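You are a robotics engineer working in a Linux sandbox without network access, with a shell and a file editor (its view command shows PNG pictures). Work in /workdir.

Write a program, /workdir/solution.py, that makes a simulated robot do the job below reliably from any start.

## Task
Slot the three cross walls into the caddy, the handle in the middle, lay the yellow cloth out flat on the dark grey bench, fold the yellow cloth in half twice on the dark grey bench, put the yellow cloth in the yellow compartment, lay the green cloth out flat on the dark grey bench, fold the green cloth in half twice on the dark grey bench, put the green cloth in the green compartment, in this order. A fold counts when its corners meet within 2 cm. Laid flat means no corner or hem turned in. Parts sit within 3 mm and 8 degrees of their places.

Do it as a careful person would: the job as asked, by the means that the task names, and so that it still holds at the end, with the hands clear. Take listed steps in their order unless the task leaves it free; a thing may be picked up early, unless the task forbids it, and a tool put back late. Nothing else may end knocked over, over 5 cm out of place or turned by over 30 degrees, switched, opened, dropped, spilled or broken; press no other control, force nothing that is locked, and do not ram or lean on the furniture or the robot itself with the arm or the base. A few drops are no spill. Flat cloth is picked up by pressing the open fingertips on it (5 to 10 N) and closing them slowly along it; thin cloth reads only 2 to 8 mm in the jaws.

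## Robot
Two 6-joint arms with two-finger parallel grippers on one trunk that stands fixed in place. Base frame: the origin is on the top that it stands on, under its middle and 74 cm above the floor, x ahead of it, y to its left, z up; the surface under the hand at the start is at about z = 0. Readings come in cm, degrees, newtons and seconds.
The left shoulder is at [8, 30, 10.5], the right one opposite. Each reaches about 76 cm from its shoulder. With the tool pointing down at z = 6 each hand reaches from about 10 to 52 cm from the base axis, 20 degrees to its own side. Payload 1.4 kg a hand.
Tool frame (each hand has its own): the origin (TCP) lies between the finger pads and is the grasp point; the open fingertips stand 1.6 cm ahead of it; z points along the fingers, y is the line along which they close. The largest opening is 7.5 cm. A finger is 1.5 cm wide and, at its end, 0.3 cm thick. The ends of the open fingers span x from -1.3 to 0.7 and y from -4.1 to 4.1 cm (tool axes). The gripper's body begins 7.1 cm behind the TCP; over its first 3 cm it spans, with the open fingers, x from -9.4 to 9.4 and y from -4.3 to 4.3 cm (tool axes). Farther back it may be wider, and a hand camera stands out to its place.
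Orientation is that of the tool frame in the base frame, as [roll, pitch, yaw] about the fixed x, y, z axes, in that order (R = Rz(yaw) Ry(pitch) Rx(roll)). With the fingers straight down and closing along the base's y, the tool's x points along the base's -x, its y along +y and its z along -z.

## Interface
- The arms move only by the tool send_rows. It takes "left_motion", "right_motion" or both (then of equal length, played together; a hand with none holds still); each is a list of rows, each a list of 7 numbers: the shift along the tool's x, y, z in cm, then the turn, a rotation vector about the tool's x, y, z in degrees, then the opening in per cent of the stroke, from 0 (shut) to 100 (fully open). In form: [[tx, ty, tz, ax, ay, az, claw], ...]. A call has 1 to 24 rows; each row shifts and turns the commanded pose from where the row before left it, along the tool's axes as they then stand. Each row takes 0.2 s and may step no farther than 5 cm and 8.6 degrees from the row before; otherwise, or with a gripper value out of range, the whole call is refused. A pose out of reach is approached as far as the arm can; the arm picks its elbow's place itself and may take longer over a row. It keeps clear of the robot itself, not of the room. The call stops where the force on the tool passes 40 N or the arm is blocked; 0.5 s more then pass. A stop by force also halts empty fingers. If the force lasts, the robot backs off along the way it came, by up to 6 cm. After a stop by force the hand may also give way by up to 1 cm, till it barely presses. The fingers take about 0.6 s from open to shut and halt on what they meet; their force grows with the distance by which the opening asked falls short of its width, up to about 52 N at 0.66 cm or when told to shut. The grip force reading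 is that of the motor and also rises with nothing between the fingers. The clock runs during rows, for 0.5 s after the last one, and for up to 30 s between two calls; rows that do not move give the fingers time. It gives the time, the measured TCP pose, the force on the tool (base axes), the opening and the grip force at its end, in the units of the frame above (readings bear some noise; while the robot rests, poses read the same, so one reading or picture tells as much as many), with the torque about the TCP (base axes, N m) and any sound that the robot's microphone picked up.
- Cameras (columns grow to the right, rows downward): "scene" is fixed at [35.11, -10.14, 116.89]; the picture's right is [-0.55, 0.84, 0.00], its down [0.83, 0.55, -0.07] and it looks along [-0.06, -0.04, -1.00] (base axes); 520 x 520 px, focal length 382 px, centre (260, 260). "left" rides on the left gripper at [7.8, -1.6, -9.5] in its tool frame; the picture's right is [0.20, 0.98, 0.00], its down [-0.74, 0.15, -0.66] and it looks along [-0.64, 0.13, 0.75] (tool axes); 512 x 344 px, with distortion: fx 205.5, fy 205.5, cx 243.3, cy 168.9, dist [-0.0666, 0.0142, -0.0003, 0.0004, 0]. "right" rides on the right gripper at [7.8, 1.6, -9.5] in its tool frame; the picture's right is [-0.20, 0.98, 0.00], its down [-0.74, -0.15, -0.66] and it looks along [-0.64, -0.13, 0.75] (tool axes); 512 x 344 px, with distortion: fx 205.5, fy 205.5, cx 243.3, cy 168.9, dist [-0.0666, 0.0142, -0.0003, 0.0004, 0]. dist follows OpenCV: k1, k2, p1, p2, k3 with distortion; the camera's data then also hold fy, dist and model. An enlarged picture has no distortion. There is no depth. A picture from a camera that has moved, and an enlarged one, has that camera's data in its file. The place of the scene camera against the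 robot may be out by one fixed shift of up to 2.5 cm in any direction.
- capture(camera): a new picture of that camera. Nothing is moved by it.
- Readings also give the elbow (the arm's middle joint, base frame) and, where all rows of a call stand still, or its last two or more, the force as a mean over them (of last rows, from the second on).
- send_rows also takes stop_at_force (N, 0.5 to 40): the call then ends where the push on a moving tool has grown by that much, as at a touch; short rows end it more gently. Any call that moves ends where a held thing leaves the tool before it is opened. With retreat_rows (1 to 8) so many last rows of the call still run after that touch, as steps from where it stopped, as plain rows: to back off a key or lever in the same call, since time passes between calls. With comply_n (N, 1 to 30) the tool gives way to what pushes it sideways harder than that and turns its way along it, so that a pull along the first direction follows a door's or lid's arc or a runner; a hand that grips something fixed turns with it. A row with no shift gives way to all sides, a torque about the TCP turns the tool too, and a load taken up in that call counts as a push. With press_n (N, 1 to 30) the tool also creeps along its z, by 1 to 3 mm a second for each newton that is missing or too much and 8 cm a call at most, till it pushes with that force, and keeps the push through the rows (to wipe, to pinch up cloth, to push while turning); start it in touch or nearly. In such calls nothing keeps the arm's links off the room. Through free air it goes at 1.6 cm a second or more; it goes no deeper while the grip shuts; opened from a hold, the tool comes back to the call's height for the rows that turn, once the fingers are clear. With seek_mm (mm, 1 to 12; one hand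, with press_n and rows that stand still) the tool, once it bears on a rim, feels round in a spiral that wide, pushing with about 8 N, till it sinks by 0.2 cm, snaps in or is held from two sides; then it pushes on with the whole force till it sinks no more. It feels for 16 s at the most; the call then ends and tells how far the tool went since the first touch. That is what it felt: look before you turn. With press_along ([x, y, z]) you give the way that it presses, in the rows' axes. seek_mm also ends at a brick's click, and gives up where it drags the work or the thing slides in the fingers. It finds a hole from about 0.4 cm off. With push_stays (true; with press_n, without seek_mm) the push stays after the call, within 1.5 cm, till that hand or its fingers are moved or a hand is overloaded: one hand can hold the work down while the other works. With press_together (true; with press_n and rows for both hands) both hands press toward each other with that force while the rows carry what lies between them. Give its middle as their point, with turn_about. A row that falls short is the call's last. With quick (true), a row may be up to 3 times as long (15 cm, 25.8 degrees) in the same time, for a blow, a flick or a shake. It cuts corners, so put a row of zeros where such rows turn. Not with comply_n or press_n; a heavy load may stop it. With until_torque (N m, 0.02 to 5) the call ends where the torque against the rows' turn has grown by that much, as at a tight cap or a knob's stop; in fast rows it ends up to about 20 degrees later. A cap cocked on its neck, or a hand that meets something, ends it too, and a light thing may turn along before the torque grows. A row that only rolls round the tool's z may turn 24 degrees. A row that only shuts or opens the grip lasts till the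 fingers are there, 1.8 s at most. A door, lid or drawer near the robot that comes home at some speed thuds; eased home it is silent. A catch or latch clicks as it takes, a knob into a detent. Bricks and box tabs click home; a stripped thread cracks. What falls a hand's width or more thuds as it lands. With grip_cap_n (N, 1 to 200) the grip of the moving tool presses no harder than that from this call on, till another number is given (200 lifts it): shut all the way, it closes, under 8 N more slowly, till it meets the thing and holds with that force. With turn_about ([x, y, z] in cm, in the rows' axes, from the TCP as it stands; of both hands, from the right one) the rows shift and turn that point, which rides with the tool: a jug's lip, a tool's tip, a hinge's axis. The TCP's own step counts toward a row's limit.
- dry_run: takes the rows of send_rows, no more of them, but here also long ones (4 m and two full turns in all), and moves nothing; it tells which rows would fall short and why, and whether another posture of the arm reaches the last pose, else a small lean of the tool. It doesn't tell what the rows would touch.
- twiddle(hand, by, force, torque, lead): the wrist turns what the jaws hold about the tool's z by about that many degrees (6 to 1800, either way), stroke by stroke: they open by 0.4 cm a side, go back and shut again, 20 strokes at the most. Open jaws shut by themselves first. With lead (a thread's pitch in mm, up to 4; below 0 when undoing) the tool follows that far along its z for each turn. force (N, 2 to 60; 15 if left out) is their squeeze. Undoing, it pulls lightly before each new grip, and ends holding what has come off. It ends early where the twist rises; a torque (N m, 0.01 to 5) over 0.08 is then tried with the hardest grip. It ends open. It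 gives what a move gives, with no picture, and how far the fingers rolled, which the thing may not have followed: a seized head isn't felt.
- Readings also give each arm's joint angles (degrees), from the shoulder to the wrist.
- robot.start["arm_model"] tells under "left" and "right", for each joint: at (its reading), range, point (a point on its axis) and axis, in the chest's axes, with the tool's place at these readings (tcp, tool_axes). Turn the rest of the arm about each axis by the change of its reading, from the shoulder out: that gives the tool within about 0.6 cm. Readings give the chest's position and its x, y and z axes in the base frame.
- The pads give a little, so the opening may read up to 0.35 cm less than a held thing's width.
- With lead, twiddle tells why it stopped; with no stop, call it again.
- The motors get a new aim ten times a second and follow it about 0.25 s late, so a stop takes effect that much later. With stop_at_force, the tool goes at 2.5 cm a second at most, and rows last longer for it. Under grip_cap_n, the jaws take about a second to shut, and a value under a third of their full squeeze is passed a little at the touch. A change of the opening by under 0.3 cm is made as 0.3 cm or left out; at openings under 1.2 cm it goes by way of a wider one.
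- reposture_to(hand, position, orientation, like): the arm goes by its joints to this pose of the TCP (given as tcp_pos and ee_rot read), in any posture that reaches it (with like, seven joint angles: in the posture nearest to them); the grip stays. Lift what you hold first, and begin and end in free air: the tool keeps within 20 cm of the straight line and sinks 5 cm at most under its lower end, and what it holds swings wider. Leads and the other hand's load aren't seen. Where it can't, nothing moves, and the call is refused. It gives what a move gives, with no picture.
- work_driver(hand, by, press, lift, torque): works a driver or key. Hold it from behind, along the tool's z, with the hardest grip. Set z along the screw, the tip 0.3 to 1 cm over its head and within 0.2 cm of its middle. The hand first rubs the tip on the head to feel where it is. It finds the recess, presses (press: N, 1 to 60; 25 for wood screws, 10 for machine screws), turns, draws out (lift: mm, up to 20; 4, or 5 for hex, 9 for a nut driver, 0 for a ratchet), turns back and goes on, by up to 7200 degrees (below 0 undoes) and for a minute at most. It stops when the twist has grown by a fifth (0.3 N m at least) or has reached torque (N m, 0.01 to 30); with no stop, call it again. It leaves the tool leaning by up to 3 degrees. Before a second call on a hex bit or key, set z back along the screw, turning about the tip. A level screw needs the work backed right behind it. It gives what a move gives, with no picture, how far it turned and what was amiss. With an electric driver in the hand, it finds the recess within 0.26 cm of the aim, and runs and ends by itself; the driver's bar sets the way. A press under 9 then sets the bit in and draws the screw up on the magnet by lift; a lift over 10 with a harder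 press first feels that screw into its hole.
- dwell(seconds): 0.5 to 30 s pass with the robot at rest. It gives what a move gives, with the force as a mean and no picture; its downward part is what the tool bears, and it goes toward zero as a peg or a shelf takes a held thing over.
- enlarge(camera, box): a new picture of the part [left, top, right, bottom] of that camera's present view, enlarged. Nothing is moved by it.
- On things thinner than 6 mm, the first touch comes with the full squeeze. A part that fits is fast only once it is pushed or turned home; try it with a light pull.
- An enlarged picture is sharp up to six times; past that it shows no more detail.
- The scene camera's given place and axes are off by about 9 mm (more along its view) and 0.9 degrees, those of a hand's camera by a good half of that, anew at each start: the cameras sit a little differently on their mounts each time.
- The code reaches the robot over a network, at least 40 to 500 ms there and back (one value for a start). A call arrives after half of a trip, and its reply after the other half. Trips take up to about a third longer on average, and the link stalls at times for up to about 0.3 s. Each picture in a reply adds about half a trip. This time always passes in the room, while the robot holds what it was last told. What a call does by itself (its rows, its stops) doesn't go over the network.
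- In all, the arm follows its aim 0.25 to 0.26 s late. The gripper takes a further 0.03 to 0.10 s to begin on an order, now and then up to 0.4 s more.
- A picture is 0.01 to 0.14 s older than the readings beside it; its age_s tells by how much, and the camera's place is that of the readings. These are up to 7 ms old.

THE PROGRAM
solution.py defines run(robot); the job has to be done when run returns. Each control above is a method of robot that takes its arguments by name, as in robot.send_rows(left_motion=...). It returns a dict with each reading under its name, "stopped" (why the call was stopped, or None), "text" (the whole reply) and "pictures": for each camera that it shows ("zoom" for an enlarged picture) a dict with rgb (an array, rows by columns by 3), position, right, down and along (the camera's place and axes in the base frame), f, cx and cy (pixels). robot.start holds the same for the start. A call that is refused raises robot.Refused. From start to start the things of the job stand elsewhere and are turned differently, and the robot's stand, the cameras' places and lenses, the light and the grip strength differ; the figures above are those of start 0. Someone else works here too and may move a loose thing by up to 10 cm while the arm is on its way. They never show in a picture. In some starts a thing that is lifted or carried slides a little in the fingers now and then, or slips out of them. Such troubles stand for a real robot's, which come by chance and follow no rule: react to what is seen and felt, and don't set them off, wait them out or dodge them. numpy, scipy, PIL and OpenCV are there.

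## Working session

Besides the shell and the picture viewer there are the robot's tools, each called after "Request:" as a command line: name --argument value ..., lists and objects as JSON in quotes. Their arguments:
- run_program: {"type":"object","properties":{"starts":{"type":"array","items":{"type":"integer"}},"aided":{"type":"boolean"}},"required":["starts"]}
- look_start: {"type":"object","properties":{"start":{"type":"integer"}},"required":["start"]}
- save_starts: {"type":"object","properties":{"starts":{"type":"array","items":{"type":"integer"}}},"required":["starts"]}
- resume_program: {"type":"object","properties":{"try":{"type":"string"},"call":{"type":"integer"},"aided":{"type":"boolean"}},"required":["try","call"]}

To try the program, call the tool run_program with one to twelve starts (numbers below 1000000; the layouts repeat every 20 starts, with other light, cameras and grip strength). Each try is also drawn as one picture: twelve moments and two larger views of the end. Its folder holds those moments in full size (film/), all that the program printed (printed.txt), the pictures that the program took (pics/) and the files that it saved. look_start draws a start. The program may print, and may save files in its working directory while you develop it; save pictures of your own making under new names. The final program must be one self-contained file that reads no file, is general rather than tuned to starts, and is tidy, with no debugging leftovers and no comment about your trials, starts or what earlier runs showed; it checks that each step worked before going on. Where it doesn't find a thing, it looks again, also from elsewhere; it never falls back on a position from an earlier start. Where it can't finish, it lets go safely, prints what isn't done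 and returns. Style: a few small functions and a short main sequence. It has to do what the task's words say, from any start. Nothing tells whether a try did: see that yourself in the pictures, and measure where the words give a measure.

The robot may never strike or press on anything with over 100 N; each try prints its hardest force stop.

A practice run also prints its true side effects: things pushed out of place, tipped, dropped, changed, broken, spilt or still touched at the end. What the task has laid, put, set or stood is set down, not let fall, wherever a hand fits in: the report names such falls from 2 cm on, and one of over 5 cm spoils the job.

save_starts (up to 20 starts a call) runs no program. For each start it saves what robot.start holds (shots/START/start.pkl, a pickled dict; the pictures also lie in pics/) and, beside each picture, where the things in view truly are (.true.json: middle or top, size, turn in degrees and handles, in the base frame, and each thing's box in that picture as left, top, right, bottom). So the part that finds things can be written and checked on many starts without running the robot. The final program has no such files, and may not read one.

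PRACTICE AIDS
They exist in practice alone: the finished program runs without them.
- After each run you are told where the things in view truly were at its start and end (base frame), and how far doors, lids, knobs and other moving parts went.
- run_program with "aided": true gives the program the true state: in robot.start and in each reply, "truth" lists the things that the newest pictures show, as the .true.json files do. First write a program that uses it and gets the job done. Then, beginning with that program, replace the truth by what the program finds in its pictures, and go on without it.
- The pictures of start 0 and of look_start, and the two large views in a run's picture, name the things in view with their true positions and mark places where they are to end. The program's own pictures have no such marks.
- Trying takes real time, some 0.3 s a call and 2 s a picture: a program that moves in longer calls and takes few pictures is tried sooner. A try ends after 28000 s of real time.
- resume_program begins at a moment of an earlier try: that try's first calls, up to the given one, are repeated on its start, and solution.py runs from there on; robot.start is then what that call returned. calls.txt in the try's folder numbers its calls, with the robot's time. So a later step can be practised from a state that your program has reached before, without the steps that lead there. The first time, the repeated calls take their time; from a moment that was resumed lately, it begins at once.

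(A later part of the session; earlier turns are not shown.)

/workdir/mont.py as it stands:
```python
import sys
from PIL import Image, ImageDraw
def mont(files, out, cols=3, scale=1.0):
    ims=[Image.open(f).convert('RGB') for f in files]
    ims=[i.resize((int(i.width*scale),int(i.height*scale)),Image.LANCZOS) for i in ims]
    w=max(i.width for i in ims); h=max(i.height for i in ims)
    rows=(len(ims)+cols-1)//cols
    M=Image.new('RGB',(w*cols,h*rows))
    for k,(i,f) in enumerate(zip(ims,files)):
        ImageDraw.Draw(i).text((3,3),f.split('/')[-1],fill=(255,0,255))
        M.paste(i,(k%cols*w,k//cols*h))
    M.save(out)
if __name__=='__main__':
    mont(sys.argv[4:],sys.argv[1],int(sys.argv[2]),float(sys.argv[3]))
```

```bash
cd /workdir; python3 - <<'E'
from PIL import Image, ImageDraw
W=Image.new('RGB',(4*400,3*300))
for i,s in enumerate(range(342,354)):
    im=Image.open(f'runs/090_start{s}/film.png').convert('RGB').crop((170,715,440,918)).resize((400,300),Image.LANCZOS)
    ImageDraw.Draw(im).text((4,4),str(s),fill=(255,0,0)); W.paste(im,(i%4*400,i//4*300))
W.save('ends090.png')
E
cat runs/090_start344/printed.txt; grep -n "open(\|pickle\|truth\|# dev\|DEV\|imwrite\|\.save(" solution.py; grep -n "#" solution.py | cut -c1-170 | grep -v -- "-----"; head -20 solution.py; python3 -m py_compile solution.py && echo compiles
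```

```text
Trying again: stopped in row 8 (right hand): the held thing left the tool; the commanded pose is now the measured one.
Trying again: a part is not where it was.
All done.
107:GIVE = np.array([.41, .41, .41, 3.3, 3.3, 3.3])  # degrees that a joint yields to 1 N cm per degree
152:        self.error = np.zeros(15)  # joint offsets, shift of the base, shift and turn of the camera
153:        self.opening, self.push = self.width, 0.  # push: the force with which it is to bear down
446:SEEN = .17  # the share of its edges that a picture must show of a thing
748:        self.caddy = self.watched = None  # watched: the caddy as the left camera sees it
749:        self.rest = self.home = None  # home: the rest where it was first found
750:        self.waiting, self.slotted = list(PLACES), []  # the walls in the rest and in the caddy
858:LENS_ROOM, TIP_ROOM = 11.7, 17.  # how far the hand's camera and fingers keep from the arm's base while they carry the rest
859:BACK = -14.5  # the hand keeps in front of this x, clear of the room's wall
984:    outward = seat.axes[:, 1] * np.sign((tip - arm.base) @ seat.axes[:, 1])  # the way in which a pressed hand gives
999:        with contextlib.suppress(Lost):  # this low, the camera may face nothing but the caddy's side
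1129:CREASED = 2.3  # the most by which creases shorten a side of a cloth that lies flat
1459:        if patch.sides.sum() < untugged + .6:  # what a tug does not draw out is a crease
1551:            corner = corner + (shift if arm.aim[0][2] > 5 else shift @ way * way)  # low down, the fold no longer rolls sideways
1607:    angle = yaw - 270  # turning clockwise draws the top layer toward its corner
"""Slot the cross walls into the caddy, then fold both cloths twice and put each in its compartment.

Lengths are in cm and angles in degrees, in the robot's base frame.
"""
import contextlib
import copy
import itertools

import cv2
import numpy as np
from scipy import ndimage, optimize
from scipy.spatial.transform import Rotation

X, Y, UP = np.eye(3)


class Trouble(Exception):
    """A step that cannot be done or did not work."""


compiles
```

View /workdir/ends090.png

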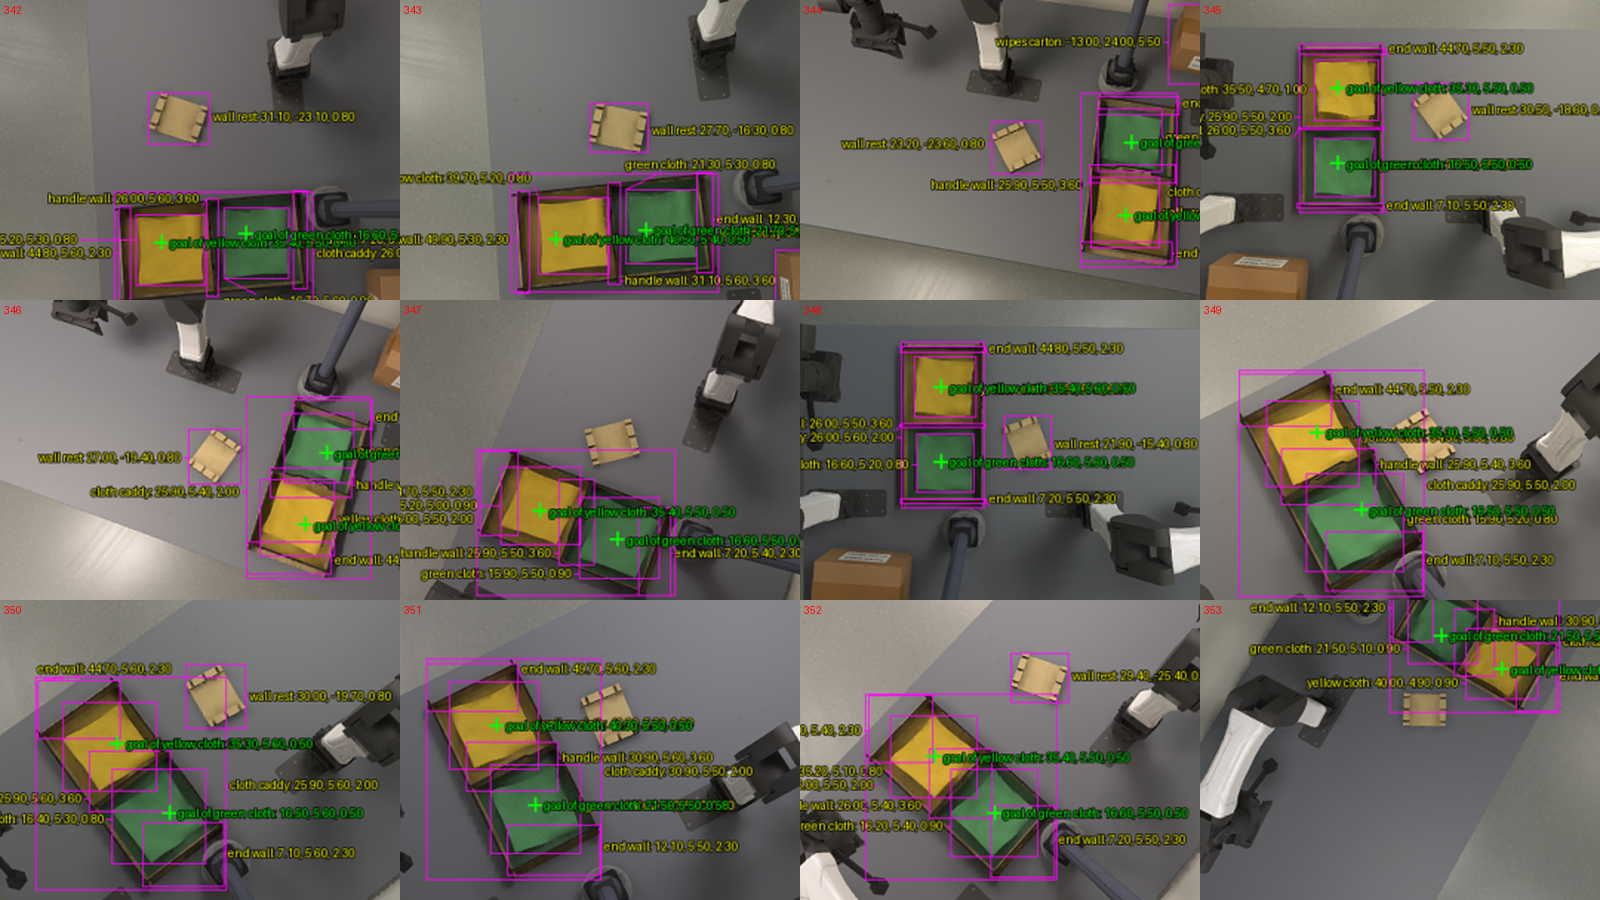

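View /workdir/runs/090_start344/film.png

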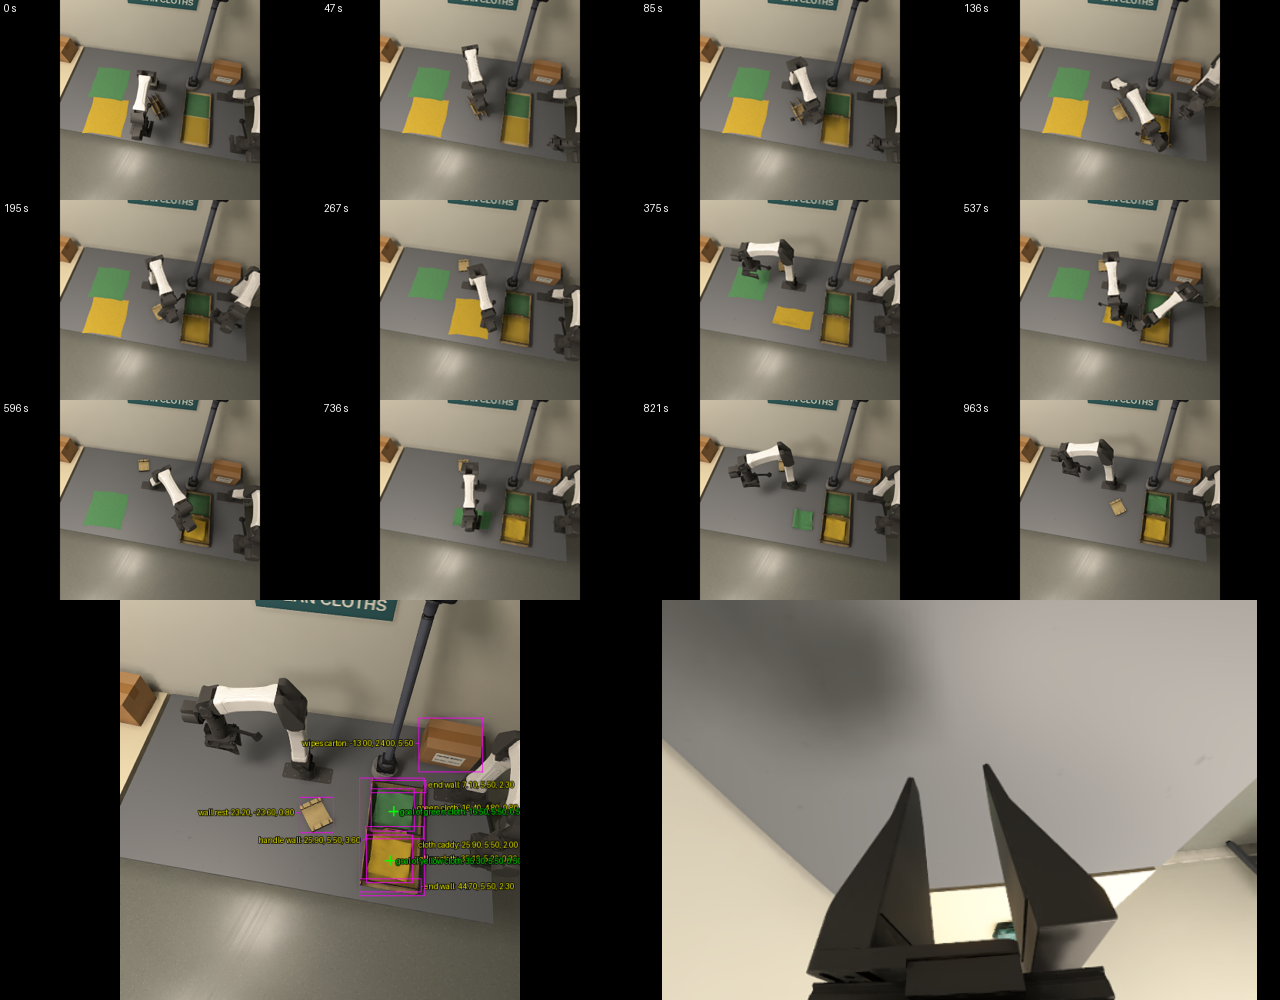

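```bash
cd /workdir; R=runs/090_start344; grep -n -v "send_rows$\|capture$\|enlarge$" $R/calls.txt | head; awk '$2>170 && $2<250' $R/calls.txt | grep -v send_rows; ls $R/pics/*.png | sed -n 36,56p; python3 mont.py m344.png 4 0.62 $(ls $R/pics/*.png | sed -n 38,53p)
```

```text
1:1 0.8 s reposture_to
2:2 1.6 s reposture_to
48:48 85.3 s reposture_to
53:53 89.7 s reposture_to
55:55 91.6 s reposture_to
127:127 204.6 s reposture_to
132:132 209.4 s reposture_to
134:134 211.2 s reposture_to
107 174.0 s capture
108 174.4 s enlarge
112 178.8 s capture
114 183.9 s enlarge
116 186.7 s capture
117 187.0 s enlarge
121 196.6 s capture
127 204.6 s reposture_to
131 208.3 s capture
132 209.4 s reposture_to
134 211.2 s reposture_to
137 217.6 s capture
138 218.6 s enlarge
140 220.7 s capture
142 227.3 s capture
153 245.1 s capture
runs/090_start344/pics/103_zoom.png
runs/090_start344/pics/106_right.png
runs/090_start344/pics/107_zoom.png
runs/090_start344/pics/110_right.png
runs/090_start344/pics/119_left.png
runs/090_start344/pics/120_zoom.png
runs/090_start344/pics/123_right.png
runs/090_start344/pics/124_zoom.png
runs/090_start344/pics/125_right.png
runs/090_start344/pics/130_right.png
runs/090_start344/pics/131_zoom.png
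runs/090_start344/pics/135_right.png
runs/090_start344/pics/138_zoom.png
runs/090_start344/pics/140_right.png
runs/090_start344/pics/141_zoom.png
runs/090_start344/pics/146_right.png
runs/090_start344/pics/157_right.png
runs/090_start344/pics/164_scene.png
runs/090_start344/pics/165_zoom.png
runs/090_start344/pics/167_scene.png
runs/090_start344/pics/169_right.png
```

View /workdir/m344.png

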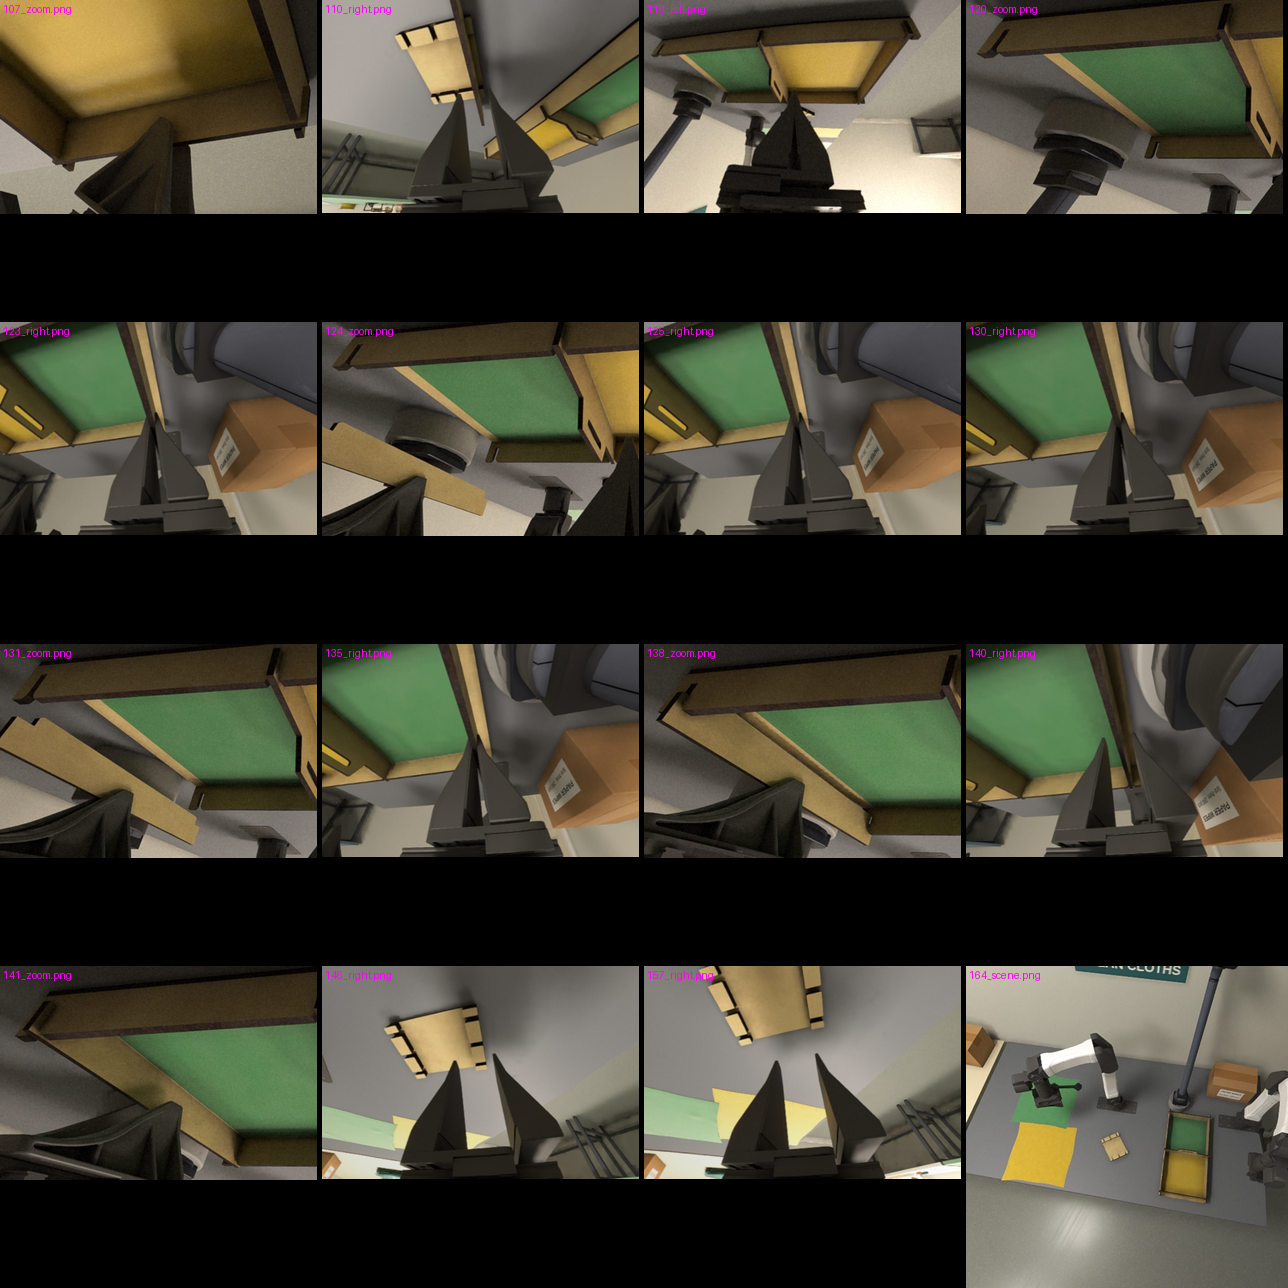

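```bash
cd /workdir; R=runs/090_start344; sed -n 34,62p $R/calls.txt | tr '\n' ';'; python3 mont.py m344.png 4 0.62 $(ls $R/pics/*.png | sed -n 20,31p)
```

```text
34 60.0 s enlarge;35 66.0 s send_rows;36 66.1 s enlarge;37 69.0 s send_rows;38 69.1 s capture;39 69.5 s enlarge;40 71.6 s send_rows;41 76.2 s send_rows;42 76.3 s capture;43 77.8 s send_rows;44 78.8 s send_rows;45 80.0 s send_rows;46 82.0 s send_rows;47 84.5 s send_rows;48 85.3 s reposture_to;49 86.2 s send_rows;50 87.2 s send_rows;51 88.6 s send_rows;52 88.7 s capture;53 89.7 s reposture_to;54 90.8 s send_rows;55 91.6 s reposture_to;56 93.2 s send_rows;57 98.8 s send_rows;58 102.3 s send_rows;59 102.4 s capture;60 103.5 s enlarge;61 105.6 s send_rows;62 105.7 s capture;
```

View /workdir/m344.png

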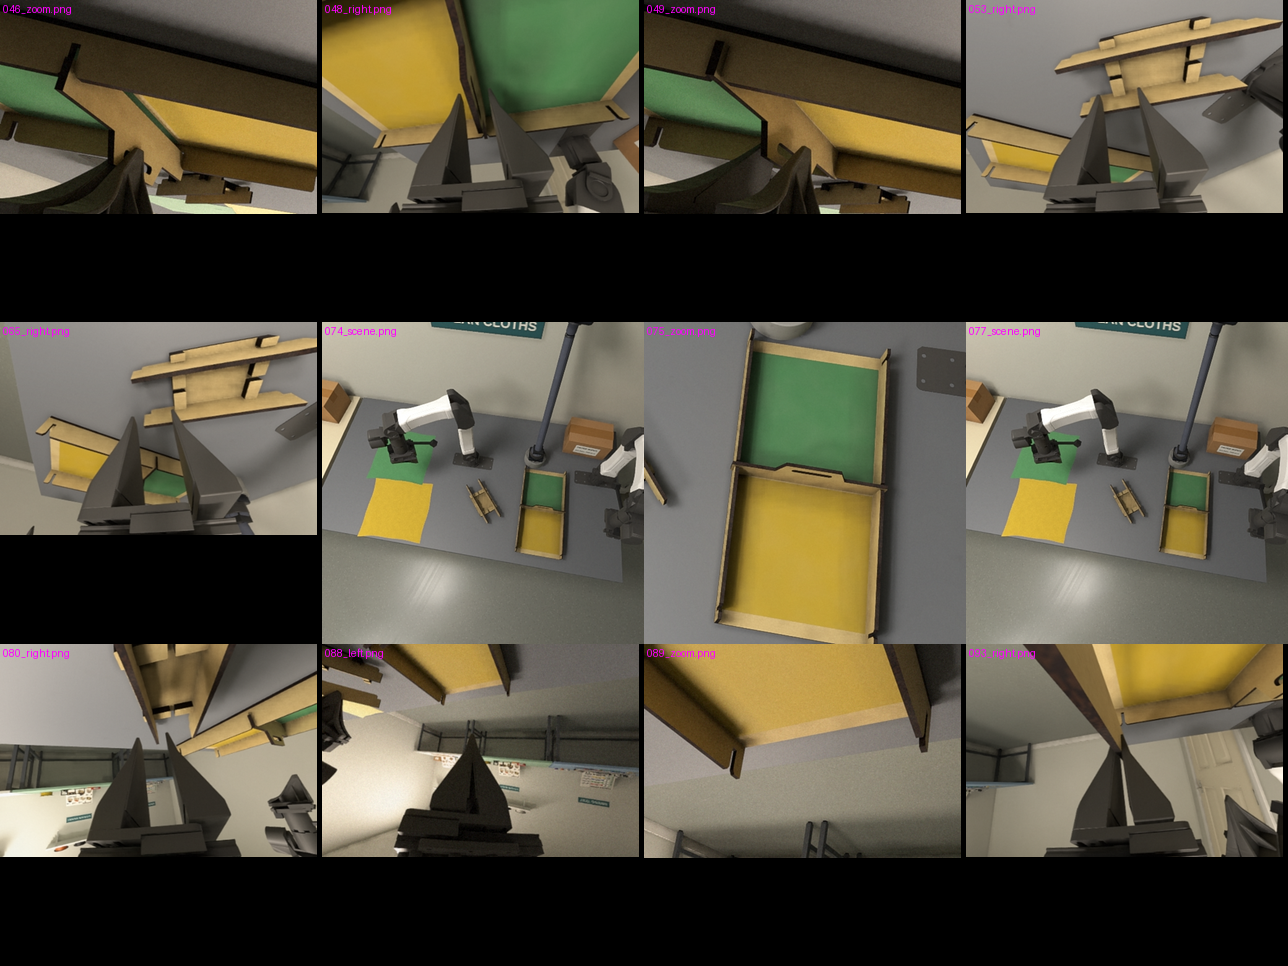

